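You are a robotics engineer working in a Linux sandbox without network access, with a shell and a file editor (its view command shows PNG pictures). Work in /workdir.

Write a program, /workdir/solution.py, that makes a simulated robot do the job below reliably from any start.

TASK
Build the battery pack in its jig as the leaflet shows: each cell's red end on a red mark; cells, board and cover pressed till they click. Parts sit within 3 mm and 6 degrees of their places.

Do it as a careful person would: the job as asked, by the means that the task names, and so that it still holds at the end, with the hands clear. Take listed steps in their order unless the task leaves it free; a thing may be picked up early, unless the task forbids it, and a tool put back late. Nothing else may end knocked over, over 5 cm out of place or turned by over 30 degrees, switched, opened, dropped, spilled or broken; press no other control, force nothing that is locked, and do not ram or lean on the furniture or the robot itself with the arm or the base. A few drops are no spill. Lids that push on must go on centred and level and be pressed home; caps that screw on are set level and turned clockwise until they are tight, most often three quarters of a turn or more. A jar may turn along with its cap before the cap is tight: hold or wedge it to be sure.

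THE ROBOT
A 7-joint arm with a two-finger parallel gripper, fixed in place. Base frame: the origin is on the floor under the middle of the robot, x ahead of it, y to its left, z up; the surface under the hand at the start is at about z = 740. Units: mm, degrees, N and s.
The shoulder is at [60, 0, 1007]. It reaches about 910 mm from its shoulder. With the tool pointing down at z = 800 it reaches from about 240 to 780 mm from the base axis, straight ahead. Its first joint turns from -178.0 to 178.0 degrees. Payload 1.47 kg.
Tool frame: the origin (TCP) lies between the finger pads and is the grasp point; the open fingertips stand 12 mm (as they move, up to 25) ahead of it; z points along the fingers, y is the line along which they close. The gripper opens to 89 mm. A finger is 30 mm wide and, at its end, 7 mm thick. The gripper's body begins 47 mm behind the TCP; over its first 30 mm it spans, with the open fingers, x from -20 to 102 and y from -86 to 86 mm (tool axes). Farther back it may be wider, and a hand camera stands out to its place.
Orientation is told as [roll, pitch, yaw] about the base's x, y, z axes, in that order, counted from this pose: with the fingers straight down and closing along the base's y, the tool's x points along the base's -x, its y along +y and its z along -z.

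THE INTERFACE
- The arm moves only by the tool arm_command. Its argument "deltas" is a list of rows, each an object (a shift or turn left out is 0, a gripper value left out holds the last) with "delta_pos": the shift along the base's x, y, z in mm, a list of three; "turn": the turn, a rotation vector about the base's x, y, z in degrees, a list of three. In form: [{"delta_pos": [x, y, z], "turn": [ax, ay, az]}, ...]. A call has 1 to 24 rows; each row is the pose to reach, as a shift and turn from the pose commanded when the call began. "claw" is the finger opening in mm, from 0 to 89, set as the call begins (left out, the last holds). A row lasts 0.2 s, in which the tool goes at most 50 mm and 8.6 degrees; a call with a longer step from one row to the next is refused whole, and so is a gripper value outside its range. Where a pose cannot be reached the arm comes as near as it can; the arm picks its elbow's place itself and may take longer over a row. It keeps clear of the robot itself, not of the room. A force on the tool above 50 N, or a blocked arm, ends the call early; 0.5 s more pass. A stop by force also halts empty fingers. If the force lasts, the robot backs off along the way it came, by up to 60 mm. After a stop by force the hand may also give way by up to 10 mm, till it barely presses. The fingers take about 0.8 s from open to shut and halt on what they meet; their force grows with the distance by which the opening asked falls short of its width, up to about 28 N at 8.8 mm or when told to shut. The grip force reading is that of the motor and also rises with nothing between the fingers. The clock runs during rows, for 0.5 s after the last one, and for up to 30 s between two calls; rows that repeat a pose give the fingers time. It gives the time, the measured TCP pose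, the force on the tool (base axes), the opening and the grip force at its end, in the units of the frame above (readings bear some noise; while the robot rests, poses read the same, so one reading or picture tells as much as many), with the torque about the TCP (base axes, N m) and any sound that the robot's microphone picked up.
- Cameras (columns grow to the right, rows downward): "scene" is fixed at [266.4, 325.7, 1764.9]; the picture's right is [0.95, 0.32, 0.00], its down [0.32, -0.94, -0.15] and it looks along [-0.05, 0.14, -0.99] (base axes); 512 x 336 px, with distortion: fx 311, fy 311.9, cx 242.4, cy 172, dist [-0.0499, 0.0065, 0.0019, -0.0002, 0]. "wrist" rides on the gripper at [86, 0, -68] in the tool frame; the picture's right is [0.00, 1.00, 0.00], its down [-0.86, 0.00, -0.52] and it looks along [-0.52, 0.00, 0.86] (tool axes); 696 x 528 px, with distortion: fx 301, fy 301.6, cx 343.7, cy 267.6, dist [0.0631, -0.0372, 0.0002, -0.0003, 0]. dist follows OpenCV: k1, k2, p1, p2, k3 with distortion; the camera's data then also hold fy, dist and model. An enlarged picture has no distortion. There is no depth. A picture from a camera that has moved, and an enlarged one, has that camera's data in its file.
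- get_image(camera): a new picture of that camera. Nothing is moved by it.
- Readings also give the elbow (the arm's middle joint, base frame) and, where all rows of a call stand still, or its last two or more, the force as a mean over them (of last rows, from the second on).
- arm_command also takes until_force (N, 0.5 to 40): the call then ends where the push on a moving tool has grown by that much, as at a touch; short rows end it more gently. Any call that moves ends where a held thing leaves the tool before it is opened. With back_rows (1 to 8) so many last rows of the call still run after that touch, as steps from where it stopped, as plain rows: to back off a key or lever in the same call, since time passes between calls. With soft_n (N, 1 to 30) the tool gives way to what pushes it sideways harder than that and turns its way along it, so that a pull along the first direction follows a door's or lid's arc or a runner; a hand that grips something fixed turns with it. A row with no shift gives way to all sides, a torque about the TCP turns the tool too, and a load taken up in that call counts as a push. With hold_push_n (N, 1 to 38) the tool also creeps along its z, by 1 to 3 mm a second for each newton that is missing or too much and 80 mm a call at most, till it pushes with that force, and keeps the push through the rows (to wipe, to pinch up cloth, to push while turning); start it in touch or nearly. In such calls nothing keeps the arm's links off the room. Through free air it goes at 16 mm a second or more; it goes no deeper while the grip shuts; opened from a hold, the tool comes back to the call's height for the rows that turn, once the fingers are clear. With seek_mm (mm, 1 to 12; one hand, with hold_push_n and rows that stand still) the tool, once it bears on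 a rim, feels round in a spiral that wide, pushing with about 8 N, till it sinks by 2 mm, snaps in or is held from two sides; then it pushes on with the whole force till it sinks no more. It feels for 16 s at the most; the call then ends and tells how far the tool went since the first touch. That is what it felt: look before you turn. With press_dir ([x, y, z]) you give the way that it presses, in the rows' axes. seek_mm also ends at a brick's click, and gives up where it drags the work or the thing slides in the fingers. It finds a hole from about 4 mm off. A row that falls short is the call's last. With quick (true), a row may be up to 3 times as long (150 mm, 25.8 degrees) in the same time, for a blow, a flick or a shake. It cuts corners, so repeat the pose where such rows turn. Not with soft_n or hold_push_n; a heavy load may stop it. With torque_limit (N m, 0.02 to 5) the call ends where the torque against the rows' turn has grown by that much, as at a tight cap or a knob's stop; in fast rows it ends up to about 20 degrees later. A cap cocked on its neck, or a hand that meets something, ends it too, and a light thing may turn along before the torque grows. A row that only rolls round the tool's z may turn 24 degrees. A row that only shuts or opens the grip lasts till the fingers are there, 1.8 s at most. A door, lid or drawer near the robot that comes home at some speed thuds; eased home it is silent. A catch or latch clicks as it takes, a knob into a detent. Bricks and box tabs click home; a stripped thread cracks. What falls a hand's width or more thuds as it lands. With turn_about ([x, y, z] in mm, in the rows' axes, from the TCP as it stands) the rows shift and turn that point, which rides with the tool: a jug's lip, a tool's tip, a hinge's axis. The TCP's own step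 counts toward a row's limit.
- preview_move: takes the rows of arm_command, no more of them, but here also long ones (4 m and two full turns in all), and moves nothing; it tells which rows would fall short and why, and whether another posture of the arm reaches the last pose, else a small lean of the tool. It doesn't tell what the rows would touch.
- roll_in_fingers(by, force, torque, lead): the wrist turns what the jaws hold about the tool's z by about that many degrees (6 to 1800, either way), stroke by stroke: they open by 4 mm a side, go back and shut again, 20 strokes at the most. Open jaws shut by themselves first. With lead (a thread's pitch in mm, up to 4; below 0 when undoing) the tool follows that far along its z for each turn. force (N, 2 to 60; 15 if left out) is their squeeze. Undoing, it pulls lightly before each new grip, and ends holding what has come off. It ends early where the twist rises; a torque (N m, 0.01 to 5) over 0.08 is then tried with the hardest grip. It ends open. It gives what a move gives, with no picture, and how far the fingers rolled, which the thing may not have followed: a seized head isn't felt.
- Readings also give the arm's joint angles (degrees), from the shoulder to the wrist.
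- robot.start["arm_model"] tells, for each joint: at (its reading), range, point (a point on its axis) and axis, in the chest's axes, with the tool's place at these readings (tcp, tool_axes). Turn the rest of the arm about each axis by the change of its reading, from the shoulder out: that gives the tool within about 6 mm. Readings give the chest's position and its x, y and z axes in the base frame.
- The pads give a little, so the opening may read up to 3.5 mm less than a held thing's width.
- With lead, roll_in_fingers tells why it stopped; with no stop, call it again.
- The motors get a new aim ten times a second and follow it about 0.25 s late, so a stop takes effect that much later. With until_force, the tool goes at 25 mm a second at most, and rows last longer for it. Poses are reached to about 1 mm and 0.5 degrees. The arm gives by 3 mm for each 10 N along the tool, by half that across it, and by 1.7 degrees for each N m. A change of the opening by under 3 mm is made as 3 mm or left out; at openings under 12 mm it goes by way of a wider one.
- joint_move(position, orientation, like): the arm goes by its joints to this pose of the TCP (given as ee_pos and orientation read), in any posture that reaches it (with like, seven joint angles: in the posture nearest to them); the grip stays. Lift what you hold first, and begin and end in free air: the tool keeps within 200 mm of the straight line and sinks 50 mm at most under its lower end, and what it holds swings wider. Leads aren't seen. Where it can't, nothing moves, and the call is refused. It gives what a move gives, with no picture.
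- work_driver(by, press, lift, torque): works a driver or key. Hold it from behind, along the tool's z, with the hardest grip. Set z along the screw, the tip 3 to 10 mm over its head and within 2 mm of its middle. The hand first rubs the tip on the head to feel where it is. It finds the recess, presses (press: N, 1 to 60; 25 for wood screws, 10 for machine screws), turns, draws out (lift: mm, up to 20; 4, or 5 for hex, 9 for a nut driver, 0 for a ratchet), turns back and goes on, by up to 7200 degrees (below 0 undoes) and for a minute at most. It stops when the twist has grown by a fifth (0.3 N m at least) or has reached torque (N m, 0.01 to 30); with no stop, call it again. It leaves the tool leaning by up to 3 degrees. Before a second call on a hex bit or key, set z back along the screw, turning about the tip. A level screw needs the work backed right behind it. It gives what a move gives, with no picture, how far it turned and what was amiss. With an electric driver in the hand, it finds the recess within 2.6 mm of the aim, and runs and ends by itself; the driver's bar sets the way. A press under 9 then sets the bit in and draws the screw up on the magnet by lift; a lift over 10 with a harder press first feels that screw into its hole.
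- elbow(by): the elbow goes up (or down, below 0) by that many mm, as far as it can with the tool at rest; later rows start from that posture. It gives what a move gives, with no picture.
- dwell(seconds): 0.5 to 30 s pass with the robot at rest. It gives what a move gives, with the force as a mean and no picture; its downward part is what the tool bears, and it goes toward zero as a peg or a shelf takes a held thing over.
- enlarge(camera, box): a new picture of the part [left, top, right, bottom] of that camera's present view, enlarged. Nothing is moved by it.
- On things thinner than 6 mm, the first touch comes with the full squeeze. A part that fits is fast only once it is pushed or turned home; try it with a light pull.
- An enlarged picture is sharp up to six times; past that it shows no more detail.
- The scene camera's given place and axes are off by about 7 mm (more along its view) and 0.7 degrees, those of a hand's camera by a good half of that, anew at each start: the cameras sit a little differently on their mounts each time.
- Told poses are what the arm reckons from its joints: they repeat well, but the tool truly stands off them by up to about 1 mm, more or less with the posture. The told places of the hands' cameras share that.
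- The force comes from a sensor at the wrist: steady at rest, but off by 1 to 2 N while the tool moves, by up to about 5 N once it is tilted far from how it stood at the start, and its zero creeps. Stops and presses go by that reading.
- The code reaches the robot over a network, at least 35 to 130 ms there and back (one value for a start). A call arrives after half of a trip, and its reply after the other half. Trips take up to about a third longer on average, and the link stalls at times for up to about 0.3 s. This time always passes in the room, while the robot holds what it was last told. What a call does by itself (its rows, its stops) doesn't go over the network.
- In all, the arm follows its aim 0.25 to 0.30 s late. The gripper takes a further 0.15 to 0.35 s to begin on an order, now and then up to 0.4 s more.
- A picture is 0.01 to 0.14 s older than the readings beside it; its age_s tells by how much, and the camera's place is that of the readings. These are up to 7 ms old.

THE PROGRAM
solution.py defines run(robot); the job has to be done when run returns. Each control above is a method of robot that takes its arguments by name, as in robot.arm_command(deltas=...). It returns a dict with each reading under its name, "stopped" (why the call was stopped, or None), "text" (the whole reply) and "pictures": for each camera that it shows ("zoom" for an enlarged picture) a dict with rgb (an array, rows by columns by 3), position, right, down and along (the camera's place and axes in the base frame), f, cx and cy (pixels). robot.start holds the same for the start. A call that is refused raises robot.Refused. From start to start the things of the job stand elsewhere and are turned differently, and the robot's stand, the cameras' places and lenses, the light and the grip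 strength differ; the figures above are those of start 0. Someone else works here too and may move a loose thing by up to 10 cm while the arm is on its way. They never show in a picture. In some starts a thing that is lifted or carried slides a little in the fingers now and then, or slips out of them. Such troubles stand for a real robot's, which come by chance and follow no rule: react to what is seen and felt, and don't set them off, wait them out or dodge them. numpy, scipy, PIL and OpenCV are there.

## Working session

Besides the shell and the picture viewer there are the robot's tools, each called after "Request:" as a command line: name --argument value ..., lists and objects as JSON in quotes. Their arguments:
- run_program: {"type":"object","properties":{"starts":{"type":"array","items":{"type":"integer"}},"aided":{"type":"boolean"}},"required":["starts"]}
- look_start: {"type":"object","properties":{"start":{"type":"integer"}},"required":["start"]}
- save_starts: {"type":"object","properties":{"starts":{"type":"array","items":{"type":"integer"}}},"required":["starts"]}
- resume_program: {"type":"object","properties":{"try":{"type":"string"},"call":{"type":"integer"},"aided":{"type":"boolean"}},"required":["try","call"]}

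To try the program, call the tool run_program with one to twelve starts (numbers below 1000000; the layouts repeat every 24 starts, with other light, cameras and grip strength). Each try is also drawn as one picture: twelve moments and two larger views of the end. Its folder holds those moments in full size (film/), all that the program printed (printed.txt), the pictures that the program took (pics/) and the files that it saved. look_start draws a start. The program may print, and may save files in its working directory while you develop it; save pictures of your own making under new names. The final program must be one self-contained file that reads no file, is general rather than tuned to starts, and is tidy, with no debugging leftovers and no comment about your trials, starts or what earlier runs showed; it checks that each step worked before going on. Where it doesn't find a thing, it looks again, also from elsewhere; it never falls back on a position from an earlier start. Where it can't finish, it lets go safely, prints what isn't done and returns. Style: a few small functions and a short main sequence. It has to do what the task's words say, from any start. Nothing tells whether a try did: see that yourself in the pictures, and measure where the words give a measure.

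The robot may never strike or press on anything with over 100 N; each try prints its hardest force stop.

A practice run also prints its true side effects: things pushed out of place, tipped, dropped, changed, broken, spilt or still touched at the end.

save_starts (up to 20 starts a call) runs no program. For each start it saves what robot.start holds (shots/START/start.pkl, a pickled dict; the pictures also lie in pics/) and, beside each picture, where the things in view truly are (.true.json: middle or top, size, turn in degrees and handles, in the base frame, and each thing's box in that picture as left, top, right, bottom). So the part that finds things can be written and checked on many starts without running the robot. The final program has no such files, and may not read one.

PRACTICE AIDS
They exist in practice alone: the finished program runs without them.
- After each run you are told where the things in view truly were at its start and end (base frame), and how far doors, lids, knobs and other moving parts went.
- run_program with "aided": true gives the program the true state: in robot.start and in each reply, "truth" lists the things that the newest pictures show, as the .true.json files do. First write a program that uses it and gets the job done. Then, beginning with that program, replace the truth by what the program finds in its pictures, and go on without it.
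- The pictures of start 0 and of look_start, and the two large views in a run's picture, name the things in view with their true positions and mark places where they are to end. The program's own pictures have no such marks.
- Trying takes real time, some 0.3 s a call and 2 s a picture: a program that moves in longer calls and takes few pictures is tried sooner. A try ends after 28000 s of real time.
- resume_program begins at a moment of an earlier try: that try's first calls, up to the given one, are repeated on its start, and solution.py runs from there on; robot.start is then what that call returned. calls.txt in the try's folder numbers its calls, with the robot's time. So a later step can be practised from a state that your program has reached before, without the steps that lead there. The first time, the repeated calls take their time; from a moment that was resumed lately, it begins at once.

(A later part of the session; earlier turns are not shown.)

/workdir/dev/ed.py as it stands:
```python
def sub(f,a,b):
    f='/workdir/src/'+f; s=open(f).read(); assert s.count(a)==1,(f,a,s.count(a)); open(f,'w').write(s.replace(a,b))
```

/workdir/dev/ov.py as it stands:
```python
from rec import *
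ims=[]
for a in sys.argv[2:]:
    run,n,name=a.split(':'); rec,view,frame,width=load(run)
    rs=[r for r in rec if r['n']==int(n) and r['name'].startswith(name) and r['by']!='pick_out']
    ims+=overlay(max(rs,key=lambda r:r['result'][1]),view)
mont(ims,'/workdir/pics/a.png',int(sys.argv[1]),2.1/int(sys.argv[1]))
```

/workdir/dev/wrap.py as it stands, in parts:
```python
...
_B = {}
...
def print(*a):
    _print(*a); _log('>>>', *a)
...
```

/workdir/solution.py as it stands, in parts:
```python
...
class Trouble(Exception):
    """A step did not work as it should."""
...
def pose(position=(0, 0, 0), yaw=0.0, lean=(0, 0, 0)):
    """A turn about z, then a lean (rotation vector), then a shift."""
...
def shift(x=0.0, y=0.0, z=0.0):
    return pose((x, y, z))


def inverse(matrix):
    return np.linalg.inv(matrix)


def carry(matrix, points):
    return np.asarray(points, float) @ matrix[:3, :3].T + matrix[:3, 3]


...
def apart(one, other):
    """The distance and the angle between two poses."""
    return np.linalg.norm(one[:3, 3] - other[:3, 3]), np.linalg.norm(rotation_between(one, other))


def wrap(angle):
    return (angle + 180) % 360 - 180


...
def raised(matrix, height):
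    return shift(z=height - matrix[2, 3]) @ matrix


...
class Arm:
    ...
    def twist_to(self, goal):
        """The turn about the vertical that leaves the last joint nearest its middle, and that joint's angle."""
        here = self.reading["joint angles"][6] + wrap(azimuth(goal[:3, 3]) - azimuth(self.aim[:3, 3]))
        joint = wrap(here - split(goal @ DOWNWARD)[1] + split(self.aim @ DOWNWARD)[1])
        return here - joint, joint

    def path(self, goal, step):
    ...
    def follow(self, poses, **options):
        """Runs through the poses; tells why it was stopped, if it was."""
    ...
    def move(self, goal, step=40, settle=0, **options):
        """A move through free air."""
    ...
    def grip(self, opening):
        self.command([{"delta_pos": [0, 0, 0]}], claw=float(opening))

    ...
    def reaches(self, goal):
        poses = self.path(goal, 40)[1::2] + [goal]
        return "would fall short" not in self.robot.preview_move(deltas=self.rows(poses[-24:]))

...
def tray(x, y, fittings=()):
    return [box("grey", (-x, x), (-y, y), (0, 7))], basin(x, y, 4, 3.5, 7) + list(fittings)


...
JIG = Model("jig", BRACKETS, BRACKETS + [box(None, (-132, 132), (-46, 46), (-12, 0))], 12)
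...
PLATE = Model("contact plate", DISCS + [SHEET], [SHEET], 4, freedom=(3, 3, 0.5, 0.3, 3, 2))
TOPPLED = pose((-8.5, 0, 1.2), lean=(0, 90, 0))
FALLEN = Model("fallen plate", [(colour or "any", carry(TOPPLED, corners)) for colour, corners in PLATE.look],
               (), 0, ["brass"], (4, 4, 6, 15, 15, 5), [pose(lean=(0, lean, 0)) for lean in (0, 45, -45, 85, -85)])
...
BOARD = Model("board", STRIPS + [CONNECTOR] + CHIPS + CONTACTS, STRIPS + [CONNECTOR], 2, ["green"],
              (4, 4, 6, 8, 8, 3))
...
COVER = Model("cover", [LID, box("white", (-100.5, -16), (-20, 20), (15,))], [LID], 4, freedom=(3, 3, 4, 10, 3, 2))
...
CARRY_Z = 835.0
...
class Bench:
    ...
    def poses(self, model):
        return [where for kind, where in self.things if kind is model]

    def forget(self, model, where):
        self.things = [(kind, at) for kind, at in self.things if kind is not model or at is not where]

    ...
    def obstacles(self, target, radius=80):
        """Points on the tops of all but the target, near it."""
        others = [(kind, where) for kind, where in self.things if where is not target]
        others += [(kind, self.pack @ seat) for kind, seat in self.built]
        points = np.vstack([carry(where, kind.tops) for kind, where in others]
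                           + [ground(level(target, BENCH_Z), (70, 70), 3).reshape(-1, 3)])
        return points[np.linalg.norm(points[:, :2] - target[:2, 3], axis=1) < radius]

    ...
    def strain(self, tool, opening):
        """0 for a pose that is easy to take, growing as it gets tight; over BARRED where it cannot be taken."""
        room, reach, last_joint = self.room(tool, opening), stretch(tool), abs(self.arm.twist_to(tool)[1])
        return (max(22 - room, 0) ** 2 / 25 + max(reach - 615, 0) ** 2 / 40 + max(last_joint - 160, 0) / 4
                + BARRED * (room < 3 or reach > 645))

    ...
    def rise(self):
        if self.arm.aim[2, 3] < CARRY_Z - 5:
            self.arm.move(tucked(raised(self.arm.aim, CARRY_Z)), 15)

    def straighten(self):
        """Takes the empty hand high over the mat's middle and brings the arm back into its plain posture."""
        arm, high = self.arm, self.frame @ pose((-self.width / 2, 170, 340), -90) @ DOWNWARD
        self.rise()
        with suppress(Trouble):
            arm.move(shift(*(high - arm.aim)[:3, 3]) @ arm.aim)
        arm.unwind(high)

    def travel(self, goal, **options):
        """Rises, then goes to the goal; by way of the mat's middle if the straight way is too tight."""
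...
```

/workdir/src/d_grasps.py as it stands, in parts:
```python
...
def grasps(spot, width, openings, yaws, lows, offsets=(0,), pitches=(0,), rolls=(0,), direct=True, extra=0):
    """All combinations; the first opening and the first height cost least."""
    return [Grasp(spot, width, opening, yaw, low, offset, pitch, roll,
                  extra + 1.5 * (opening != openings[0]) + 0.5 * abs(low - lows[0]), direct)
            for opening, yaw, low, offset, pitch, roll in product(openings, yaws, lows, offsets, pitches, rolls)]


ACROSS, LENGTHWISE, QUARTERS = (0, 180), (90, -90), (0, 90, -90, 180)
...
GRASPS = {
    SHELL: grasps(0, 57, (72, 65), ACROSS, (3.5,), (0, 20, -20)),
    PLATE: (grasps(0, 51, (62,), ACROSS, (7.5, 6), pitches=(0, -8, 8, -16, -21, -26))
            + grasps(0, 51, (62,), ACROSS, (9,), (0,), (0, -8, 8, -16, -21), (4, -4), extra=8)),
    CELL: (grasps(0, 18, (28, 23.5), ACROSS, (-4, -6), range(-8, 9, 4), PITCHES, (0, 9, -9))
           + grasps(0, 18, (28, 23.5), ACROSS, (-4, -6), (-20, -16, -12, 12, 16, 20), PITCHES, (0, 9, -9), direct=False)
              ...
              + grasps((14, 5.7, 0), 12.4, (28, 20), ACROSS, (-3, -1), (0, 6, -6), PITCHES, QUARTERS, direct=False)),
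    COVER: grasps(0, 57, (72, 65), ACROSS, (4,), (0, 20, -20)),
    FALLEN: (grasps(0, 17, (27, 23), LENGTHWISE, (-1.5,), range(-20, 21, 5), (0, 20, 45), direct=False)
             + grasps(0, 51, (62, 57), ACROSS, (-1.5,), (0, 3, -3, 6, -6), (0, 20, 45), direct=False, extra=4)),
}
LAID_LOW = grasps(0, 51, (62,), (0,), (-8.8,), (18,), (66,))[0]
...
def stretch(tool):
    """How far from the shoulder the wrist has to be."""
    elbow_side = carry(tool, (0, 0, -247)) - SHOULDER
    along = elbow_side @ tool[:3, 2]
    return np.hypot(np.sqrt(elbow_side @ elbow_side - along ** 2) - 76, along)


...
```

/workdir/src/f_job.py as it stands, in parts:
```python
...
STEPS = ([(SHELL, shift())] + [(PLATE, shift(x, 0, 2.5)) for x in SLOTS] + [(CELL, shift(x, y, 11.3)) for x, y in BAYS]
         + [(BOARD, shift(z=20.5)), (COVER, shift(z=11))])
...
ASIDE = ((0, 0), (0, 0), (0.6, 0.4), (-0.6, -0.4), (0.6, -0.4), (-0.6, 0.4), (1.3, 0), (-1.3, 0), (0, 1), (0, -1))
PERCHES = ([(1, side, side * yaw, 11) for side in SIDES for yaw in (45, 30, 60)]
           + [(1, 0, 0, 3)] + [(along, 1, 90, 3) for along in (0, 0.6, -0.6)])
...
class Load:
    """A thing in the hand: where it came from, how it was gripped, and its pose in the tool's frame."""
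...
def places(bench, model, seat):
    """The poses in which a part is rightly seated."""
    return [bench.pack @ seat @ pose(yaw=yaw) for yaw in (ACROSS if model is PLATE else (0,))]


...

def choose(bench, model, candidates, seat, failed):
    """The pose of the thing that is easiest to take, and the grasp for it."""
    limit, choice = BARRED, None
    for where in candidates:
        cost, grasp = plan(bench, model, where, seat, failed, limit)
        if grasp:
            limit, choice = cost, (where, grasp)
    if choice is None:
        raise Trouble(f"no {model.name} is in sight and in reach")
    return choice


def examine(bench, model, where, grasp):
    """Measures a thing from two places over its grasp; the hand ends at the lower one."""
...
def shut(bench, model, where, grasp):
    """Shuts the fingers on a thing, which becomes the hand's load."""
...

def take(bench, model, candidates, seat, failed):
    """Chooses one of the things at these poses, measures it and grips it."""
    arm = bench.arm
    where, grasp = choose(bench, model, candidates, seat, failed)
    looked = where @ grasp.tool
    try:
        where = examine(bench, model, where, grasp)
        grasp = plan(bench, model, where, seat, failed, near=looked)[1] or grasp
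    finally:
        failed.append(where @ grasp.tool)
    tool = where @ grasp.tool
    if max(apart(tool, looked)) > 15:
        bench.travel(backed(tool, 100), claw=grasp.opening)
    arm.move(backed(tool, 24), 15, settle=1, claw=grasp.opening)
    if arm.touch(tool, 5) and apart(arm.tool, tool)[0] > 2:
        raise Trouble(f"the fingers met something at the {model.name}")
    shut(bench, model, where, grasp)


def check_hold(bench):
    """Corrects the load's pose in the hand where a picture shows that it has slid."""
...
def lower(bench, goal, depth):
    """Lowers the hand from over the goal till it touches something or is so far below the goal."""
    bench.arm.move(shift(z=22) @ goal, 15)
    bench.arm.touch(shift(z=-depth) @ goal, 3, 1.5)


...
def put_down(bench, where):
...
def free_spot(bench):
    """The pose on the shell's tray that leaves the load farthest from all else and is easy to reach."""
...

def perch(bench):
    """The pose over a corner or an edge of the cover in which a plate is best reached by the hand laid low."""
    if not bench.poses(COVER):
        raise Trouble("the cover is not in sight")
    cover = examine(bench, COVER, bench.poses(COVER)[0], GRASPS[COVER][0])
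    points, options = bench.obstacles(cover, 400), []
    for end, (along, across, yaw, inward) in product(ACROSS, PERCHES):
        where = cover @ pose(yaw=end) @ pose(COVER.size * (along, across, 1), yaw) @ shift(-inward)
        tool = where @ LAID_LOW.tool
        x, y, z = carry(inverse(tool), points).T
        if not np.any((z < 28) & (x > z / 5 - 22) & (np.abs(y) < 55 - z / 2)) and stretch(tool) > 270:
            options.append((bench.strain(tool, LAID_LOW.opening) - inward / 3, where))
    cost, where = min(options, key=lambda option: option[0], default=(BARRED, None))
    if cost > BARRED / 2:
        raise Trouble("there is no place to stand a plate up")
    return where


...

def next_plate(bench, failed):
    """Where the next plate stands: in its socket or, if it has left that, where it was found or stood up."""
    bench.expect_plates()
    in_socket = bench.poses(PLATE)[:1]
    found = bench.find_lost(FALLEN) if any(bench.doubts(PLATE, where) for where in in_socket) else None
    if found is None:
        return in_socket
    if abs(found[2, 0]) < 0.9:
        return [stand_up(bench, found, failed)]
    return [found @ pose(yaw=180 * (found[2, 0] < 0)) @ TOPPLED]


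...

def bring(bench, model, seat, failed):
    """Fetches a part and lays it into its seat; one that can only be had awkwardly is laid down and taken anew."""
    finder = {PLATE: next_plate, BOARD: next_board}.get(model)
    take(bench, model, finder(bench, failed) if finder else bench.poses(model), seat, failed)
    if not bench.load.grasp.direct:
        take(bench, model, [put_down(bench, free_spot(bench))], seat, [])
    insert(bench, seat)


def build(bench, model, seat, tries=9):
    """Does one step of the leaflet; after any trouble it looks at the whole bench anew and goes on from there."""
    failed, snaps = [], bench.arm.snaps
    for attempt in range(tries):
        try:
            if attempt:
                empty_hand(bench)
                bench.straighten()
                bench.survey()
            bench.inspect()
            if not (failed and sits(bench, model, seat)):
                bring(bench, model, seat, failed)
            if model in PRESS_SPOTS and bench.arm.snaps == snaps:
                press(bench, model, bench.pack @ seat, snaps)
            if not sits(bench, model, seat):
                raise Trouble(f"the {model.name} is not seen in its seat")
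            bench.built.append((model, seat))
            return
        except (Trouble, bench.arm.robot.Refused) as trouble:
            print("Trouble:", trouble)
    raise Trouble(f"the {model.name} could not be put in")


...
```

```bash
cd /workdir/dev; python - <<'E'
from ed import sub
import re
f='/workdir/src/f_job.py'; s=open(f).read()
a=s.index('PERCHES = ('); b=s.index('LIFTS =')
s=s[:a]+'''PERCHES = {JIG: [pose((x, 43, 0), 90) for x in (0, 28, -28, 55, -55)],
           COVER: [pose((x, 25.5, 15), 90) for x in (0, 45, -45, 85, -85)] + [shift(109.5, 0, 15)]}
'''+s[b:]
a=s.index('def perch(bench):'); b=s.index('def next_plate')
s=s[:a]+'''def fetch(bench, model, candidates, seat, failed):
    """Takes one of the things; if it can only be had awkwardly, it is laid down and taken anew."""
    take(bench, model, candidates, seat, failed)
    if not bench.load.grasp.direct:
        take(bench, model, [put_down(bench, free_spot(bench))], seat, [])


def low_reach(bench, support, where):
    """How hard it is for the hand laid low to take a plate that lies there on the support."""
    tool = where @ LAID_LOW.tool
    x, y, z = carry(inverse(tool), bench.obstacles(support, 400)).T
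    underside = np.interp(z, [-150, -85, -46, -44], [-48, -38, -20, -15])
    gap = np.max([z - 25, underside - x, np.abs(y) - 52 + z / 2], axis=0).min()
    return (bench.strain(tool, LAID_LOW.opening) + 1.5 * max(3 - gap, 0) ** 2 + max(240 - stretch(tool), 0) / 5
            + abs(bench.arm.twist_to(tool)[1]) / 12)


def perch(bench):
    """The pose over an edge of the jig or the cover in which a plate is best reached by the hand laid low."""
    options = [(model, at, pose(yaw=end) @ spot) for model, spots in PERCHES.items()
               for at, end, spot in product(bench.poses(model), ACROSS, spots)]
    bench.straighten()
    for model, at, spot in sorted(options, key=lambda option: low_reach(bench, option[1], option[1] @ option[2])):
        if low_reach(bench, at, at @ spot) < 100 and bench.arm.reaches(at @ spot @ LAID_LOW.tool):
            return (at if model is JIG else examine(bench, model, at, GRASPS[model][0])) @ spot
    raise Trouble("there is no place to stand a plate up")


def stand_up(bench, fallen, failed):
    """Lays a fallen plate over an edge, takes it there with the hand laid low, and stands it on the shell's tray."""
    arm, flat = bench.arm, perch(bench)
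    low = flat @ LAID_LOW.tool
    fetch(bench, FALLEN, [fallen], shift(), failed)
    where = min((flat @ pose(yaw=yaw) for yaw in ACROSS), key=lambda at: apart(at @ inverse(bench.load.hold), low)[1])
    bench.travel(raised(where @ inverse(bench.load.hold), CARRY_Z))
    check_hold(bench)
    bench.forget(FALLEN, put_down(bench, where))
    bench.rise()
    arm.move(raised(low, CARRY_Z), claw=LAID_LOW.opening)
    lower(bench, low, 0)
    shut(bench, FALLEN, flat, LAID_LOW)
    load = bench.load = Load(PLATE, None, LAID_LOW, bench.load.hold @ TOPPLED)
    load.origin = free_spot(bench)
    bench.rise()
    arm.move(raised(flat @ inverse(load.hold), CARRY_Z))
    return put_down(bench, load.origin)


'''+s[b:]
a=s.index('def bring('); b=s.index('def build(')
s=s[:a]+'''def candidates(bench, model, failed):
    """The poses of the parts of this kind that can be taken next."""
    finder = {PLATE: next_plate, BOARD: next_board}.get(model)
    return finder(bench, failed) if finder else bench.poses(model)


'''+s[b:]
s=s.replace('''                bring(bench, model, seat, failed)
''','''                fetch(bench, model, candidates(bench, model, failed), seat, failed)
                insert(bench, seat)
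''')
s=s.replace("def choose(bench, model, candidates, seat","def choose(bench, model, poses, seat").replace("for where in candidates:","for where in poses:")
s=s.replace("def take(bench, model, candidates,","def take(bench, model, poses,").replace("choose(bench, model, candidates, seat","choose(bench, model, poses, seat")
s=s.replace("def fetch(bench, model, candidates,","def fetch(bench, model, poses,").replace("take(bench, model, candidates, seat","take(bench, model, poses, seat")
open(f,'w').write(s)
sub('d_grasps.py','''    FALLEN: (grasps(0, 17,''','''    FALLEN: (grasps(0, 51, (62, 57), ACROSS, (-1.5,), (6,))
             + grasps(0, 17,''')
sub('d_grasps.py','''(0, 20, 45), direct=False, extra=4)),''','''(0, 20, 45), direct=False, extra=2)),''')
sub('d_grasps.py','''ACROSS, (3.5,), (0, 20, -20)),''','''ACROSS, (3.5, 6, 7.5), (0, 20, -20, 45, -45)),''')
sub('d_grasps.py','''ACROSS, (4,), (0, 20, -20)),''','''ACROSS, (4, 7, 10), (0, 20, -20, 45, -45)),''')
E
cd ..; cat > dev/drop2.py <<'E'

# ============ recovery practice: let go of things on the way
_insert = insert
_rng = None
def insert(bench, seat):
    global _rng
    arm, load = bench.arm, bench.load
    if _rng is None: _rng = np.random.default_rng(int(abs(arm.robot.r.start['ee_pos'][0] * 100) + np.sum(arm.robot.r.start['pictures']['scene']['rgb'][::40, ::40])) + SEED)
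    key = len(bench.built)
    if key in WHEN and key not in _B.setdefault('dropped', []):
        _B['dropped'].append(key)
        place = min(places(bench, load.model, seat), key=lambda at: bench.strain(at @ inverse(load.hold), 60))
        arm.move(raised(arm.aim, CARRY_Z), 15)
        P = arm.path(raised(place @ inverse(load.hold), CARRY_Z), 35); frac = min(_rng.uniform(0.05, 1.2), 1); n = int(len(P) * frac)
        w = load.grasp.width + 11
        stopped = arm.follow(P[:max(n - 2, 1)])
        if stopped: raise Trouble('natural ' + stopped)
        arm.follow(P[max(n - 2, 1):n + 2] or [arm.aim], claw=w)
        arm.robot.dwell(seconds=1.5); arm.grip(load.grasp.width - 11)
        raise Trouble('TEST DROP at %.2f' % frac)
    return _insert(bench, seat)
E
cat > mkd.sh <<'E'
#!/bin/sh
# usage: mkd.sh when steps seed
cd /workdir && cat src/*.py dev/wrap.py dev/drop2.py > solution.py && echo "WHEN, SEED = $1, $3; STEPS = [STEPS[k] for k in $2]" >> solution.py && python -c "import solution"
E
./mkd.sh "(0,1,2,3)" "(0,1,2,3)" 0; grep -n "candidates" src/f_job.py
```

```text
319:def candidates(bench, model, failed):
336:                fetch(bench, model, candidates(bench, model, failed), seat, failed)
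```

Request:
run_program --starts '[3,7,11,13,4,18]'

```text
start 3: the program ran to its end; ended at 1240 s after 997 calls; force stops 0; side effects: none; picture: runs/035_start3/film.png
truly, at the start (base frame, mm): battery jig middle [5.0, 625.0, 749.0], turned 159.0 degrees; battery shell middle [-15.0, 474.0, 756.0], turned 0.0 degrees; contact plate middle [251.0, 660.0, 753.0], turned -4.0 degrees; contact plate middle [292.0, 658.0, 753.0], turned -4.0 degrees; protection board middle [435.0, 608.0, 746.0], turned 101.0 degrees; battery cover middle [-15.0, 386.0, 751.0], turned 0.0 degrees; lithium cell middle [428.0, 376.0, 749.0], turned -120.0 degrees; lithium cell middle [425.0, 435.0, 749.0], turned -127.0 degrees; lithium cell middle [205.0, 430.0, 753.0], turned 180.0 degrees; lithium cell middle [305.0, 430.0, 753.0], turned 0.0 degrees; lithium cell middle [128.0, 470.0, 749.0], turned -96.0 degrees; lithium cell middle [305.0, 482.0, 753.0], turned 180.0 degrees; shell tray middle [-15.0, 430.0, 743.0], turned 0.0 degrees; cell tray middle [255.0, 430.0, 747.0], turned 0.0 degrees
truly, at the end (base frame, mm): battery jig middle [5.0, 625.0, 749.0], turned 159.0 degrees; battery shell middle [5.0, 625.0, 764.0], turned -21.0 degrees; contact plate middle [-28.0, 637.0, 763.0], turned 159.0 degrees; contact plate middle [37.0, 613.0, 763.0], turned 159.0 degrees; contact plate middle [376.0, 652.0, 753.0], turned -4.0 degrees; protection board middle [435.0, 608.0, 746.0], turned 101.0 degrees; battery cover middle [-15.0, 387.0, 751.0], turned 0.0 degrees; lithium cell middle [428.0, 376.0, 749.0], turned -120.0 degrees; lithium cell middle [425.0, 435.0, 749.0], turned -127.0 degrees; lithium cell middle [205.0, 430.0, 753.0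], turned 180.0 degrees; lithium cell middle [305.0, 430.0, 753.0], turned 0.0 degrees; lithium cell middle [128.0, 470.0, 749.0], turned -96.0 degrees; lithium cell middle [305.0, 482.0, 753.0], turned 180.0 degrees; shell tray middle [-15.0, 431.0, 743.0], turned 0.0 degrees; battery leaflet middle [72.0, 839.0, 873.0], turned -2.0 degrees; plate tray middle [311.0, 624.0, 746.0], turned -4.0 degrees
truly, parts that move: print key slides from 0 (shut) to 2 (open) mm: -0 at the start, -0 to -0 on the way, -0 at the end
Trouble: TEST DROP at 0.08
Trouble: TEST DROP at 0.43
Trouble: the contact plate is not where it was seen
Trouble: a move was stopped: stopped in row 5: the held thing left the tool; the commanded pose is now the measured one
Trouble: TEST DROP at 0.20
Trouble: the contact plate is not where it was seen
Trouble: TEST DROP at 1.00
Trouble: the contact plate is not where it was seen
Trouble: the fingers met something at the fallen plate
Trouble: the fingers did not shut on the fallen plate
Trouble: the fingers met something at the fallen plate
Trouble: the fingers met something at the fallen plate
Trouble: the fingers did not shut on the fallen plate
Trouble: the fingers did not shut on the fallen plate
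The battery pack is built.

start 7: the program ran to its end; ended at 1250 s after 1001 calls; force stops 0; side effects: none; picture: runs/035_start7/film.png
truly, at the start (base frame, mm): battery jig middle [465.0, 518.0, 749.0], turned 149.0 degrees; battery shell middle [325.0, 432.0, 756.0], turned -48.0 degrees; contact plate middle [622.0, 396.0, 753.0], turned -28.0 degrees; contact plate middle [659.0, 376.0, 753.0], turned -28.0 degrees; contact plate middle [696.0, 357.0, 753.0], turned -28.0 degrees; contact plate middle [733.0, 337.0, 753.0], turned -28.0 degrees; protection board middle [662.0, 265.0, 753.0], turned 153.0 degrees; battery cover middle [260.0, 373.0, 751.0], turned -48.0 degrees; lithium cell middle [294.0, 229.0, 749.0], turned 130.0 degrees; lithium cell middle [587.0, 130.0, 749.0], turned -135.0 degrees; lithium cell middle [444.0, 76.0, 749.0], turned 124.0 degrees; lithium cell middle [649.0, 109.0, 749.0], turned 142.0 degrees; lithium cell middle [576.0, 40.0, 749.0], turned -155.0 degrees; lithium cell middle [517.0, 194.0, 753.0], turned -45.0 degrees; cell tray middle [484.0, 195.0, 747.0], turned -45.0 degrees
truly, at the end (base frame, mm): battery jig middle [465.0, 518.0, 749.0], turned 149.0 degrees; battery shell middle [466.0, 518.0, 764.0], turned -31.0 degrees; contact plate middle [639.0, 392.0, 745.0], turned -8.0 degrees; contact plate middle [727.0, 326.0, 753.0], turned -30.0 degrees; protection board middle [656.0, 257.0, 753.0], turned 152.0 degrees; battery cover middle [262.0, 374.0, 751.0], turned -48.0 degrees; lithium cell middle [294.0, 229.0, 749.0], turned 130.0 degrees; lithium cell middle [587.0, 130.0, 749.0], turned -135.0 degrees; lithium cell middle [444.0, 76.0, 749.0], turned 124.0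 degrees; lithium cell middle [649.0, 109.0, 749.0], turned 142.0 degrees; lithium cell middle [576.0, 40.0, 749.0], turned -155.0 degrees; lithium cell middle [517.0, 194.0, 753.0], turned -45.0 degrees; plate tray middle [657.0, 330.0, 746.0], turned -30.0 degrees; battery leaflet middle [691.0, 645.0, 873.0], turned -40.0 degrees; cell tray middle [484.0, 195.0, 747.0], turned -45.0 degrees; shell tray middle [294.0, 404.0, 743.0], turned -48.0 degrees
truly, parts that move: print key slides from 0 (shut) to 2 (open) mm: -0 at the start, -0 to -0 on the way, -0 at the end
Trouble: TEST DROP at 0.66
Trouble: TEST DROP at 0.91
Trouble: the contact plate is not where it was seen
Trouble: a pose is out of reach
Trouble: TEST DROP at 0.93
Trouble: the contact plate is not where it was seen
Trouble: a pose is out of reach
Trouble: TEST DROP at 0.13
Trouble: the contact plate is not where it was seen
Trouble: the fingers met something at the fallen plate
Trouble: the fingers met something at the fallen plate
Trouble: the fingers met something at the fallen plate
Trouble: the fingers met something at the fallen plate
Trouble: the fingers did not shut on the fallen plate
Trouble: the fingers met something at the fallen plate
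Trouble: the fingers did not shut on the fallen plate
Not done: contact plate

start 11: the program ran to its end; ended at 1446 s after 1234 calls; force stops 0; side effects: none; picture: runs/035_start11/film.png
truly, at the start (base frame, mm): battery jig middle [495.0, -60.0, 749.0], turned -90.0 degrees; battery shell middle [372.0, 29.0, 756.0], turned -92.0 degrees; contact plate middle [546.0, -255.0, 753.0], turned -83.0 degrees; contact plate middle [552.0, -297.0, 753.0], turned -83.0 degrees; contact plate middle [557.0, -339.0, 753.0], turned -83.0 degrees; contact plate middle [562.0, -380.0, 753.0], turned -83.0 degrees; protection board middle [472.0, -361.0, 757.0], turned 77.0 degrees; battery cover middle [284.0, 32.0, 751.0], turned -92.0 degrees; lithium cell middle [602.0, -144.0, 749.0], turned -36.0 degrees; lithium cell middle [233.0, -417.0, 749.0], turned 126.0 degrees; lithium cell middle [332.0, -130.0, 749.0], turned 13.0 degrees; lithium cell middle [330.0, -305.0, 753.0], turned -90.0 degrees; lithium cell middle [382.0, -205.0, 753.0], turned -90.0 degrees; lithium cell middle [335.0, -429.0, 749.0], turned -123.0 degrees; print key middle [617.0, 210.0, 831.0], slid to -0.0 (shut 0.0, open 2.0); shell tray middle [328.0, 30.0, 743.0], turned -92.0 degrees
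truly, at the end (base frame, mm): battery jig middle [495.0, -60.0, 749.0], turned -90.0 degrees; battery shell middle [495.0, -60.0, 764.0], turned -90.0 degrees; contact plate middle [496.0, 43.0, 763.0], turned -90.0 degrees; contact plate middle [495.0, -26.0, 763.0], turned -90.0 degrees; contact plate middle [496.0, -95.0, 763.0], turned -90.0 degrees; contact plate middle [562.0, -380.0, 753.0], turned -83.0 degrees; protection board middle [472.0, -361.0, 757.0], turned 77.0 degrees; battery cover middle [284.0, 32.0, 751.0], turned -92.0 degrees; lithium cell middle [602.0, -144.0, 749.0], turned -36.0 degrees; lithium cell middle [233.0, -417.0, 749.0], turned 126.0 degrees; lithium cell middle [332.0, -130.0, 749.0], turned 13.0 degrees; lithium cell middle [330.0, -305.0, 753.0], turned -90.0 degrees; lithium cell middle [382.0, -205.0, 753.0], turned -90.0 degrees; lithium cell middle [335.0, -429.0, 749.0], turned -123.0 degrees; shell tray middle [328.0, 30.0, 743.0], turned -92.0 degrees; plate tray middle [522.0, -322.0, 746.0], turned -83.0 degrees
truly, parts that move: print key slides from 0 (shut) to 2 (open) mm: -0 at the start, -0 to -0 on the way, -0 at the end
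Trouble: TEST DROP at 0.52
Trouble: TEST DROP at 0.85
Trouble: the contact plate is not where it was seen
Trouble: the fingers did not shut on the fallen plate
Trouble: the contact plate is not where it was seen
Trouble: the contact plate is not where it was seen
Trouble: TEST DROP at 1.00
Trouble: the contact plate is not where it was seen
Trouble: a pose is out of reach
Trouble: TEST DROP at 0.62
Trouble: the contact plate is not where it was seen
The battery pack is built.

start 13: the program ran to its end; ended at 1420 s after 1286 calls; force stops 0; side effects: none; picture: runs/035_start13/film.png
truly, at the start (base frame, mm): battery jig middle [495.0, -10.0, 749.0], turned -90.0 degrees; battery shell middle [378.0, 73.0, 756.0], turned -85.0 degrees; contact plate middle [554.0, -192.0, 753.0], turned -90.0 degrees; contact plate middle [554.0, -234.0, 753.0], turned -90.0 degrees; contact plate middle [554.0, -276.0, 753.0], turned -90.0 degrees; contact plate middle [554.0, -318.0, 753.0], turned -90.0 degrees; protection board middle [357.0, -365.0, 746.0], turned -175.0 degrees; battery cover middle [290.0, 66.0, 751.0], turned -85.0 degrees; lithium cell middle [472.0, -393.0, 749.0], turned 112.0 degrees; lithium cell middle [312.0, -269.0, 753.0], turned 112.0 degrees; lithium cell middle [334.0, -147.0, 753.0], turned 92.0 degrees; lithium cell middle [250.0, -347.0, 749.0], turned 107.0 degrees; lithium cell middle [528.0, -392.0, 749.0], turned -111.0 degrees; lithium cell middle [389.0, -245.0, 753.0], turned 92.0 degrees; plate tray middle [522.0, -255.0, 746.0], turned -90.0 degrees; cell tray middle [336.0, -197.0, 747.0], turned -88.0 degrees
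truly, at the end (base frame, mm): battery jig middle [495.0, -10.0, 749.0], turned -90.0 degrees; battery shell middle [495.0, -10.0, 764.0], turned -90.0 degrees; contact plate middle [294.0, -39.0, 760.0], turned 33.0 degrees; contact plate middle [554.0, -234.0, 753.0], turned -90.0 degrees; contact plate middle [554.0, -276.0, 753.0], turned -90.0 degrees; protection board middle [357.0, -365.0, 746.0], turned -175.0 degrees; battery cover middle [291.0, 66.0, 751.0], turned -85.0 degrees; lithium cell middle [472.0, -393.0, 749.0], turned 112.0 degrees; lithium cell middle [334.0, -147.0, 753.0], turned 92.0 degrees; lithium cell middle [528.0, -392.0, 749.0], turned -111.0 degrees; lithium cell middle [389.0, -245.0, 753.0], turned 92.0 degrees; plate tray middle [522.0, -255.0, 746.0], turned -90.0 degrees; battery leaflet middle [738.0, -146.0, 873.0], turned -99.0 degrees; cell tray middle [336.0, -197.0, 747.0], turned -88.0 degrees; shell tray middle [334.0, 69.0, 743.0], turned -85.0 degrees
truly, parts that move: print key slides from 0 (shut) to 2 (open) mm: -0 at the start, -0 to -0 on the way, -0 at the end
Trouble: TEST DROP at 0.35
Trouble: TEST DROP at 0.71
Trouble: the contact plate is not where it was seen
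Trouble: the fingers did not shut on the fallen plate
Trouble: the contact plate is not where it was seen
Trouble: the contact plate is not where it was seen
Trouble: the contact plate is not where it was seen
Trouble: the contact plate is not where it was seen
Trouble: the contact plate is not where it was seen
Trouble: the contact plate is not where it was seen
Not done: contact plate, contact plate, contact plate

start 4: the program ran to its end; ended at 552 s after 455 calls; force stops 0; side effects: none; picture: runs/035_start4/film.png
truly, at the start (base frame, mm): battery jig middle [46.0, 586.0, 749.0], turned -14.0 degrees; battery shell middle [35.0, 424.0, 756.0], turned 0.0 degrees; contact plate middle [363.0, 644.0, 753.0], turned -22.0 degrees; contact plate middle [402.0, 629.0, 753.0], turned -22.0 degrees; contact plate middle [441.0, 614.0, 753.0], turned -22.0 degrees; contact plate middle [481.0, 598.0, 753.0], turned -22.0 degrees; protection board middle [370.0, 518.0, 753.0], turned -47.0 degrees; battery cover middle [35.0, 336.0, 751.0], turned 0.0 degrees; lithium cell middle [173.0, 358.0, 749.0], turned 97.0 degrees; lithium cell middle [478.0, 316.0, 749.0], turned 151.0 degrees; lithium cell middle [318.0, 367.0, 753.0], turned 92.0 degrees; lithium cell middle [475.0, 389.0, 749.0], turned 177.0 degrees; lithium cell middle [255.0, 432.0, 753.0], turned 0.0 degrees; lithium cell middle [282.0, 306.0, 753.0], turned -176.0 degrees; shell tray middle [35.0, 380.0, 743.0], turned 0.0 degrees; cell tray middle [305.0, 380.0, 747.0], turned 0.0 degrees
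truly, at the end (base frame, mm): battery jig middle [46.0, 586.0, 749.0], turned -13.0 degrees; battery shell middle [46.0, 586.0, 764.0], turned -14.0 degrees; contact plate middle [-105.0, 618.0, 741.0], turned -30.0 degrees; contact plate middle [402.0, 629.0, 753.0], turned -21.0 degrees; contact plate middle [441.0, 613.0, 753.0], turned -21.0 degrees; contact plate middle [480.0, 598.0, 753.0], turned -21.0 degrees; protection board middle [370.0, 518.0, 753.0], turned -47.0 degrees; battery cover middle [35.0, 336.0, 751.0], turned 0.0 degrees; lithium cell middle [173.0, 358.0, 749.0], turned 97.0 degrees; lithium cell middle [478.0, 316.0, 749.0], turned 151.0 degrees; lithium cell middle [318.0, 367.0, 753.0], turned 92.0 degrees; lithium cell middle [475.0, 389.0, 749.0], turned 177.0 degrees; lithium cell middle [255.0, 432.0, 753.0], turned 0.0 degrees; lithium cell middle [282.0, 306.0, 753.0], turned -176.0 degrees; cell tray middle [305.0, 380.0, 747.0], turned 0.0 degrees; shell tray middle [35.0, 380.0, 743.0], turned 0.0 degrees
truly, parts that move: print key slides from 0 (shut) to 2 (open) mm: -0 at the start, -0 to -0 on the way, -0 at the end
Trouble: natural stopped in row 1: the held thing left the tool; the commanded pose is now the measured one
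Trouble: TEST DROP at 1.00
Trouble: the contact plate is not where it was seen
Trouble: no fallen plate is in sight and in reach
Trouble: no fallen plate is in sight and in reach
Trouble: no fallen plate is in sight and in reach
Trouble: no fallen plate is in sight and in reach
Trouble: the fingers met something at the fallen plate
Trouble: no fallen plate is in sight and in reach
Trouble: no fallen plate is in sight and in reach
Not done: contact plate, contact plate, contact plate

start 18: the program ran to its end; ended at 804 s after 678 calls; force stops 0; side effects: none; picture: runs/035_start18/film.png
truly, at the start (base frame, mm): battery jig middle [495.0, 40.0, 749.0], turned -90.0 degrees; battery shell middle [374.0, 121.0, 756.0], turned -89.0 degrees; contact plate middle [566.0, -155.0, 753.0], turned -94.0 degrees; contact plate middle [563.0, -197.0, 753.0], turned -94.0 degrees; contact plate middle [560.0, -239.0, 753.0], turned -94.0 degrees; contact plate middle [557.0, -281.0, 753.0], turned -94.0 degrees; protection board middle [493.0, -347.0, 746.0], turned -1.0 degrees; battery cover middle [286.0, 119.0, 751.0], turned -89.0 degrees; lithium cell middle [646.0, -359.0, 749.0], turned -15.0 degrees; lithium cell middle [371.0, -308.0, 749.0], turned 73.0 degrees; lithium cell middle [275.0, -328.0, 749.0], turned 160.0 degrees; lithium cell middle [396.0, -96.0, 753.0], turned -90.0 degrees; lithium cell middle [334.0, -193.0, 753.0], turned -17.0 degrees; plate tray middle [530.0, -216.0, 746.0], turned -94.0 degrees; cell tray middle [344.0, -146.0, 747.0], turned -90.0 degrees; battery leaflet middle [767.0, 12.0, 873.0], turned -77.0 degrees
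truly, at the end (base frame, mm): battery jig middle [495.0, 40.0, 749.0], turned -90.0 degrees; battery shell middle [495.0, 40.0, 764.0], turned -90.0 degrees; contact plate middle [495.0, 143.0, 763.0], turned -90.0 degrees; contact plate middle [496.0, 74.0, 763.0], turned -90.0 degrees; contact plate middle [495.0, 5.0, 763.0], turned -90.0 degrees; contact plate middle [556.0, -281.0, 753.0], turned -94.0 degrees; protection board middle [493.0, -347.0, 746.0], turned -1.0 degrees; battery cover middle [290.0, 120.0, 751.0], turned -89.0 degrees; lithium cell middle [219.0, -196.0, 749.0], turned -81.0 degrees; lithium cell middle [646.0, -359.0, 749.0], turned -15.0 degrees; lithium cell middle [371.0, -308.0, 749.0], turned 73.0 degrees; lithium cell middle [275.0, -328.0, 749.0], turned 160.0 degrees; lithium cell middle [396.0, -96.0, 753.0], turned -90.0 degrees; lithium cell middle [334.0, -193.0, 753.0], turned -17.0 degrees; shell tray middle [333.0, 120.0, 743.0], turned -89.0 degrees; cell tray middle [344.0, -146.0, 747.0], turned -90.0 degrees
truly, parts that move: print key slides from 0 (shut) to 2 (open) mm: -0 at the start, -0 to -0 on the way, -0 at the end
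Trouble: TEST DROP at 0.69
Trouble: TEST DROP at 0.54
Trouble: the contact plate is not where it was seen
Trouble: TEST DROP at 1.00
Trouble: the contact plate is not where it was seen
Trouble: TEST DROP at 0.96
Trouble: the contact plate is not where it was seen
Trouble: a move was stopped: stopped in row 18: the held thing left the tool; the commanded pose is now the measured one
The battery pack is built.
```

```bash
cd /workdir; cat > dev/lp.sh <<'E'
#!/bin/sh
# lp.sh dir [from-call] : recovery-only lines
grep -E "Trouble|find_lost|perch|fallen|locate contact|took contact|Not done" /workdir/runs/$1/log.txt | awk -v n=${2:-0} '{k=substr($2,2)+0; if(k>=n) print}' | sed -E 's/ F \[.*//; s/^ *[0-9]+ //; s/ +/ /g; s/>>> Trouble:/!!/; s/ moved.*//; s/ dev \[[^]]*\]//; s/contact plate/P/; s/fallen plate/F/; s/array//; s/a move was stopped: stopped in row [0-9]+: //; s/; the commanded.*//' | cut -c1-120 | head -${3:-60}
E
chmod +x dev/lp.sh; dev/lp.sh 035_start13 90 26; echo; dev/lp.sh 035_start4 90 14; echo; dev/lp.sh 035_start7 90 60
```

```text
#111 locate P share 0.97 [-249.5 350.3 4.4 0. 0.5 -0. ]
#114 took P w 51.1 cost 0.0 direct [ 0. 0. 30.3 0. 0. 0. ] room 42 stretch 455
#119 !! TEST DROP at 0.71
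#149 locate P share 0.00 [-249.8 351.5 4.2 0. 0. 0. ]
#149 !! the P is not where it was seen
#221 find_lost (([-386.6, 419.4, 0.5, -0.1, -5.4, -3.1]), [0.09, 0.0, 1.0])
#230 perch [-397.6 95.2 18.9 -0. 0.1 4.6]
#240 locate F share 0.92 [-386.8 420. 0. 0. 0. -3. ]
#243 took F w 17.2 cost 6.0 STAGE [ 0. 0. 24. 0. 0. 90.] room 39 stretch 490
#260 locate F share 0.98 [-515. 175.7 4. -0. 0. -175.3]
#263 took F w 51.1 cost 2.4 direct [ -6. 0. 21.3 0. 0. 180. ] room 59 stretch 252
#267 hold F share 0.93 [-0.1 -0.6 0.6 -0.1 -4.6 -0.1] w 51.1 SLID
#279 !! the fingers did not shut on the F
#419 find_lost None
#425 locate P share 0.00 [-250.1 351.7 4.3 0. -0. 0. ]
#425 !! the P is not where it was seen
#583 find_lost None
#590 locate P share 0.00 [-249.6 351.7 4.2 0. 0. 0. ]
#590 !! the P is not where it was seen
#775 find_lost None
#782 locate P share 0.00 [-249.1 351.4 4.1 0. 0.1 0. ]
#782 !! the P is not where it was seen
#922 find_lost None
#930 locate P share 0.00 [-250. 351.7 4.3 0. -0. 0. ]
#930 !! the P is not where it was seen
#1088 find_lost None

#108 locate P share 0.92 [-182.2 392.1 4. 0. -0.1 -21.8]
#111 took P w 51.7 cost 9.8 direct [-1.2 -2.4 33.6 4. -8. -0.3] room 41 stretch 616
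#116 !! TEST DROP at 1.00
#148 locate P share 0.00 [-182.3 390.7 4. 0. 0. -21.7]
#148 !! the P is not where it was seen
#189 find_lost (([-651.3, 365.9, 0.2, -3.3, -5.5, -30.3]), [0.11, -0.0, 0.99])
#192 perch [-457.1 278. 11.7 -0. -0. -104. ]
#192 !! no F is in sight and in reach
#232 find_lost (([-651.1, 365.7, -0.1, -3.5, -6. , -30.3]), [0.12, 0.0, 0.99])
#235 perch [-457.1 278.2 11.7 -0. -0. -104. ]
#235 !! no F is in sight and in reach
#274 find_lost (([-651. , 366. , 0. , -3.9, -6.6, -30.3]), [0.13, -0.0, 0.99])
#277 perch [-457.1 278.4 11.7 -0. -0. -104. ]
#277 !! no F is in sight and in reach

#122 locate P share 0.91 [-279.3 364.2 4. -0. 0.1 16.9]
#125 took P w 51.2 cost 1.2 direct [-1.2 0. 32.2 0. -8. 0. ] room 54 stretch 598
#130 !! TEST DROP at 0.91
#160 locate P share 0.00 [-279.7 365.3 4.1 -0. 0. 16.8]
#160 !! the P is not where it was seen
#198 find_lost (([-541.4, 321.8, 14.8, 2.8, -2.6, 50.2]), [0.07, -0.0, 1.0])
#201 perch [-519. 283. 11.6 0. -0. -75.6]
#207 locate F share 0.51 [-541.7 322. 15.3 0.8 -1. 50.2]
#210 took F w 17.3 cost 15.0 STAGE [ 0. -1.8 27.1 45. 0. -90. ] room 47 stretch 460
#225 locate F share 0.76 [-514.1 179.3 4. -0. -0. -1. ]
#228 took F w 51.2 cost 2.4 direct [ -6. 0. 21.3 0. 0. 180. ] room 59 stretch 433
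#232 hold F share 1.00 [ 0.2 0. 0.3 0.1 -1.5 0.1] w 51.2 
#243 took F w 51.2 cost 12.6 direct [22.4 0. 14.2 0. 66. 0. ] room 10 stretch 389
#247 !! a pose is out of reach
#301 find_lost (([-513.6, 178.2, 12.3, -4.4, -88.8, -2.9]), [1.0, 0.0, 0.02])
#308 locate P share 0.69 [-514.9 177.8 3.9 0.2 2.3 -3. ]
#311 took P w 51.2 cost 0.0 direct [ 0. 0. 30.3 0. 0. 180. ] room 62 stretch 427
#340 locate P share 0.92 [-239.2 376. 4.3 0.1 -0.5 16.9]
#343 took P w 51.2 cost 1.2 direct [-1.2 0. 32.2 0. -8. 0. ] room 53 stretch 614
#348 !! TEST DROP at 0.93
#378 locate P share 0.00 [-239.5 377.4 4.1 -0. -0. 16.8]
#378 !! the P is not where it was seen
#418 find_lost (([-469. , 337.1, 18.2, -7. , 0.6, 17.8]), [-0.05, -0.11, 0.99])
#421 perch [-519. 282.9 11.6 0. -0. -75.6]
#427 locate F share 0.70 [-470. 337.4 19.7 -9.8 -3. 16.3]
#434 took F w 17.3 cost 10.5 STAGE [ 0. -13.7 27.6 20. 0. -90. ] room 77 stretch 530
#448 locate F share 0.71 [-513.7 177.5 4. 0. 0. -3.8]
#451 took F w 51.2 cost 0.9 direct [ 6. 0. 21.3 0. 0. 0. ] room 59 stretch 427
#455 hold F share 0.75 [ 0.9 0.1 -1.7 -0.2 -1.4 0.2] w 51.2 
#466 took F w 51.2 cost 12.6 direct [22.4 0. 14.2 0. 66. 0. ] room 11 stretch 389
#470 !! a pose is out of reach
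#535 find_lost (([-516.3, 178.6, 13. , 4.6, 88.6, -2.9]), [-1.0, 0.0, 0.02])
#542 locate P share 1.00 [-514.4 178.3 4.6 -0. -1.2 176.9]
#545 took P w 51.2 cost 0.0 direct [ 0. 0. 30.3 0. 0. 0. ] room 66 stretch 432
#568 locate P share 0.89 [-198.9 387.8 4.1 0. -0.1 16.9]
#571 took P w 51.2 cost 2.4 direct [ -2.3 0. 33.6 0. -16. 0. ] room 39 stretch 619
#576 !! TEST DROP at 0.13
#605 locate P share 0.00 [-199.4 389.4 4.1 -0. 0. 16.8]
#605 !! the P is not where it was seen
#645 find_lost (([-266.1, 376. , 4.2, -1. , 0.7, 12.7]), [-0.02, -0.01, 1.0])
#648 perch [-518.9 283. 11.8 0. -0. -75.6]
#654 locate F share 0.69 [-266.2 376.3 4. -0. 0. 13. ]
#656 !! the fingers met something at the F
#695 find_lost (([-266.5, 375.8, 3.8, -0.3, -0.2, 12.7]), [0.0, -0.01, 1.0])
#704 perch [-408.9 88.1 18.9 0. 0. -2.6]
#712 locate F share 0.58 [-266.4 376.1 4. -0. 0. 13. ]
#714 !! the fingers met something at the F
#760 find_lost (([-266.5, 375.9, 4.5, -0.4, -0.7, 12.8]), [0.01, -0.01, 1.0])
#763 perch [-519.1 283.3 11.6 0. -0. -75.6]
#769 locate F share 0.66 [-266.3 376.3 4. -0. 0. 12.9]
#771 !! the fingers met something at the F
#811 find_lost (([-266.7, 375.6, 2.7, -4.5, 13.9, 12.4]), [-0.25, -0.02, 0.97])
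#814 perch [-519. 283.1 11.7 0. -0. -75.6]
#820 locate F share 0.65 [-266.7 375.9 5.7 0.2 -16.3 14.3]
#826 !! the fingers met something at the F
#865 find_lost (([-266.2, 375.9, 3.8, -0.4, 3. , 13.2]), [-0.05, 0.01, 1.0])
#868 perch [-519.1 283.3 11.7 0. 0. -75.6]
#874 locate F share 0.59 [-266.6 376. 4. 0. -0. 12.9]
#878 !! the fingers did not shut on the F
#927 find_lost (([-264.1, 374.5, 3.9, -0. , -0.3, 14.7]), [0.01, -0.0, 1.0])
```

```bash
cd /workdir; dev/lp.sh 035_start3 480 40 | grep -v "locate P\|perch"; dev/lp.sh 035_start11 90 22 | grep -v "locate P"; grep -E "touch True" runs/035_start7/log.txt | tail -6 | cut -c1-120; python - <<'E'
import json,glob
for f in sorted(glob.glob('/workdir/shots/[0-7]/pics/*.true.json')):
    T=json.load(open(f)); T=T if isinstance(T,list) else T.get('things',T)
    for t in T:
        if t['name'] in('label printer',): print(f[-30:],t['centre'],t['size'],t['yaw'])
E
cd dev; python ov.py 3 035_start7:654:fallen 035_start7:820:fallen 035_start13:267:fallen
```

```text
#489 took P w 51.1 cost 2.4 direct [ -2.3 0. 33.6 0. -16. 0. ] room 39 stretch 617
#494 !! TEST DROP at 1.00
#526 !! the P is not where it was seen
#568 find_lost (([-429. , 305.2, 20.3, 10.9, -1.6, -15.8]), [-0.02, 0.19, 0.98])
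#577 locate F share 0.74 [-429.1 305.1 20.7 9.1 -12.7 -16.8]
#579 !! the fingers met something at the F
#625 find_lost (([-429.4, 305.2, 20.8, 11.8, -6.2, -15.6]), [0.05, 0.23, 0.97])
#641 locate F share 0.73 [-428.9 305.2 21.5 9. -13. -16.8]
#649 !! the fingers did not shut on the F
#691 find_lost (([-422.3, 302.4, 20. , 10.8, -2.6, -18.8]), [-0.02, 0.19, 0.98])
#707 locate F share 0.72 [-422.2 302.2 20.5 9. -12.9 -20. ]
#709 !! the fingers met something at the F
#749 find_lost (([-422.4, 302.3, 19.8, 11. , -2.6, -18.8]), [-0.02, 0.19, 0.98])
#758 locate F share 0.74 [-422.4 302. 20.6 8.6 -12.7 -19.8]
#766 !! the fingers met something at the F
#811 find_lost (([-422.4, 302.4, 20.6, 9.6, -8.6, -19. ]), [0.09, 0.21, 0.97])
#820 locate F share 0.71 [-422.3 302.2 21. 11.2 -6.9 -18.9]
#824 !! the fingers did not shut on the F
#865 find_lost (([-416.4, 299.4, 19.9, 11.3, -2.2, -21.4]), [-0.04, 0.2, 0.98])
#875 locate F share 0.68 [-416.6 300. 20.4 9.2 -5.5 -21.9]
#879 !! the fingers did not shut on the F
#921 find_lost (([-415.2, 297.6, 19.9, 11.5, -1.8, -31.9]), [-0.08, 0.19, 0.98])
#930 locate F share 0.72 [-415.2 297.7 21. 8.7 -7.5 -32.5]
#933 took F w 16.7 cost 8.2 STAGE [ -0. 15. 24. 0. 0. -90.] room 74 stretch 502
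#947 locate F share 0.73 [-513.9 166. 4. 0. 0. -0.7]
#950 took F w 51.1 cost 0.9 direct [ 6. 0. 21.3 0. 0. 0. ] room 59 stretch 403
#954 hold F share 0.72 [ 0.3 0.2 -1.1 -0. -0.8 -0. ] w 51.1 
#965 took F w 51.1 cost 12.6 direct [22.4 0. 14.2 0. 66. 0. ] room 11 stretch 339
#984 took P w 51.1 cost 0.0 direct [ 0. 0. 30.3 0. 0. 0. ] room 62 stretch 408
#114 took P w 51.3 cost 0.0 direct [ 0. 0. 30.3 0. 0. 0. ] room 66 stretch 474
#119 !! TEST DROP at 0.85
#149 !! the P is not where it was seen
#225 find_lost (([-467.8, 299.7, 25.8, 0.1, 26.5, -174.9]), [0.44, -0.04, 0.9])
#234 perch [-419.3 81.2 18.9 0. 0.1 -2.5]
#242 locate F share 0.58 [-467. 299.5 25.6 0.4 15.7 -174.9]
#246 !! the fingers did not shut on the F
#437 find_lost None
#444 !! the P is not where it was seen
#624 find_lost None
#630 !! the P is not where it was seen
#669 find_lost (([-468.2, 311.6, 24.7, -3.7, 2.4, 5. ]), [-0.05, -0.06, 1.0])
#678 perch [-419.6 81.4 18.9 0. 0. -2.5]
#685 locate F share 0.70 [-468.4 311.6 24.8 -3.7 3.8 5.1]
#688 took F w 51.3 cost 0.9 direct [ 6. 0. 21.3 0. 0. 0. ] room 73 stretch 396
#692 hold F share 0.57 [ 0.5 0. -0.4 0.2 1.5 -0.2] w 51.3 
#703 took F w 51.3 cost 12.6 direct [22.4 0. 14.2 0. 66. 0. ] room 18 stretch 350
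  602 #474   touch True tool-goal [0.3 0.3 4.3] z 776.8 F [0.7 0.2 0.6]
  808 #656   touch True tool-goal [-4.8  3.8  6.1] z 775.4 F [1.  0.5 1.5]
  884 #714   touch True tool-goal [-0.9  2.6  3.6] z 772.9 F [-0.1 -0.3  2.2]
  950 #771   touch True tool-goal [-4.1  3.   5.9] z 775.2 F [ 0.2 -0.2  0.9]
 1022 #826   touch True tool-goal [-1.6  1.8  2.2] z 772.4 F [0.3 0.2 0.6]
 1170 #942   touch True tool-goal [-1.1 -4.1  7.1] z 778.2 F [2.  0.7 1. ]
```

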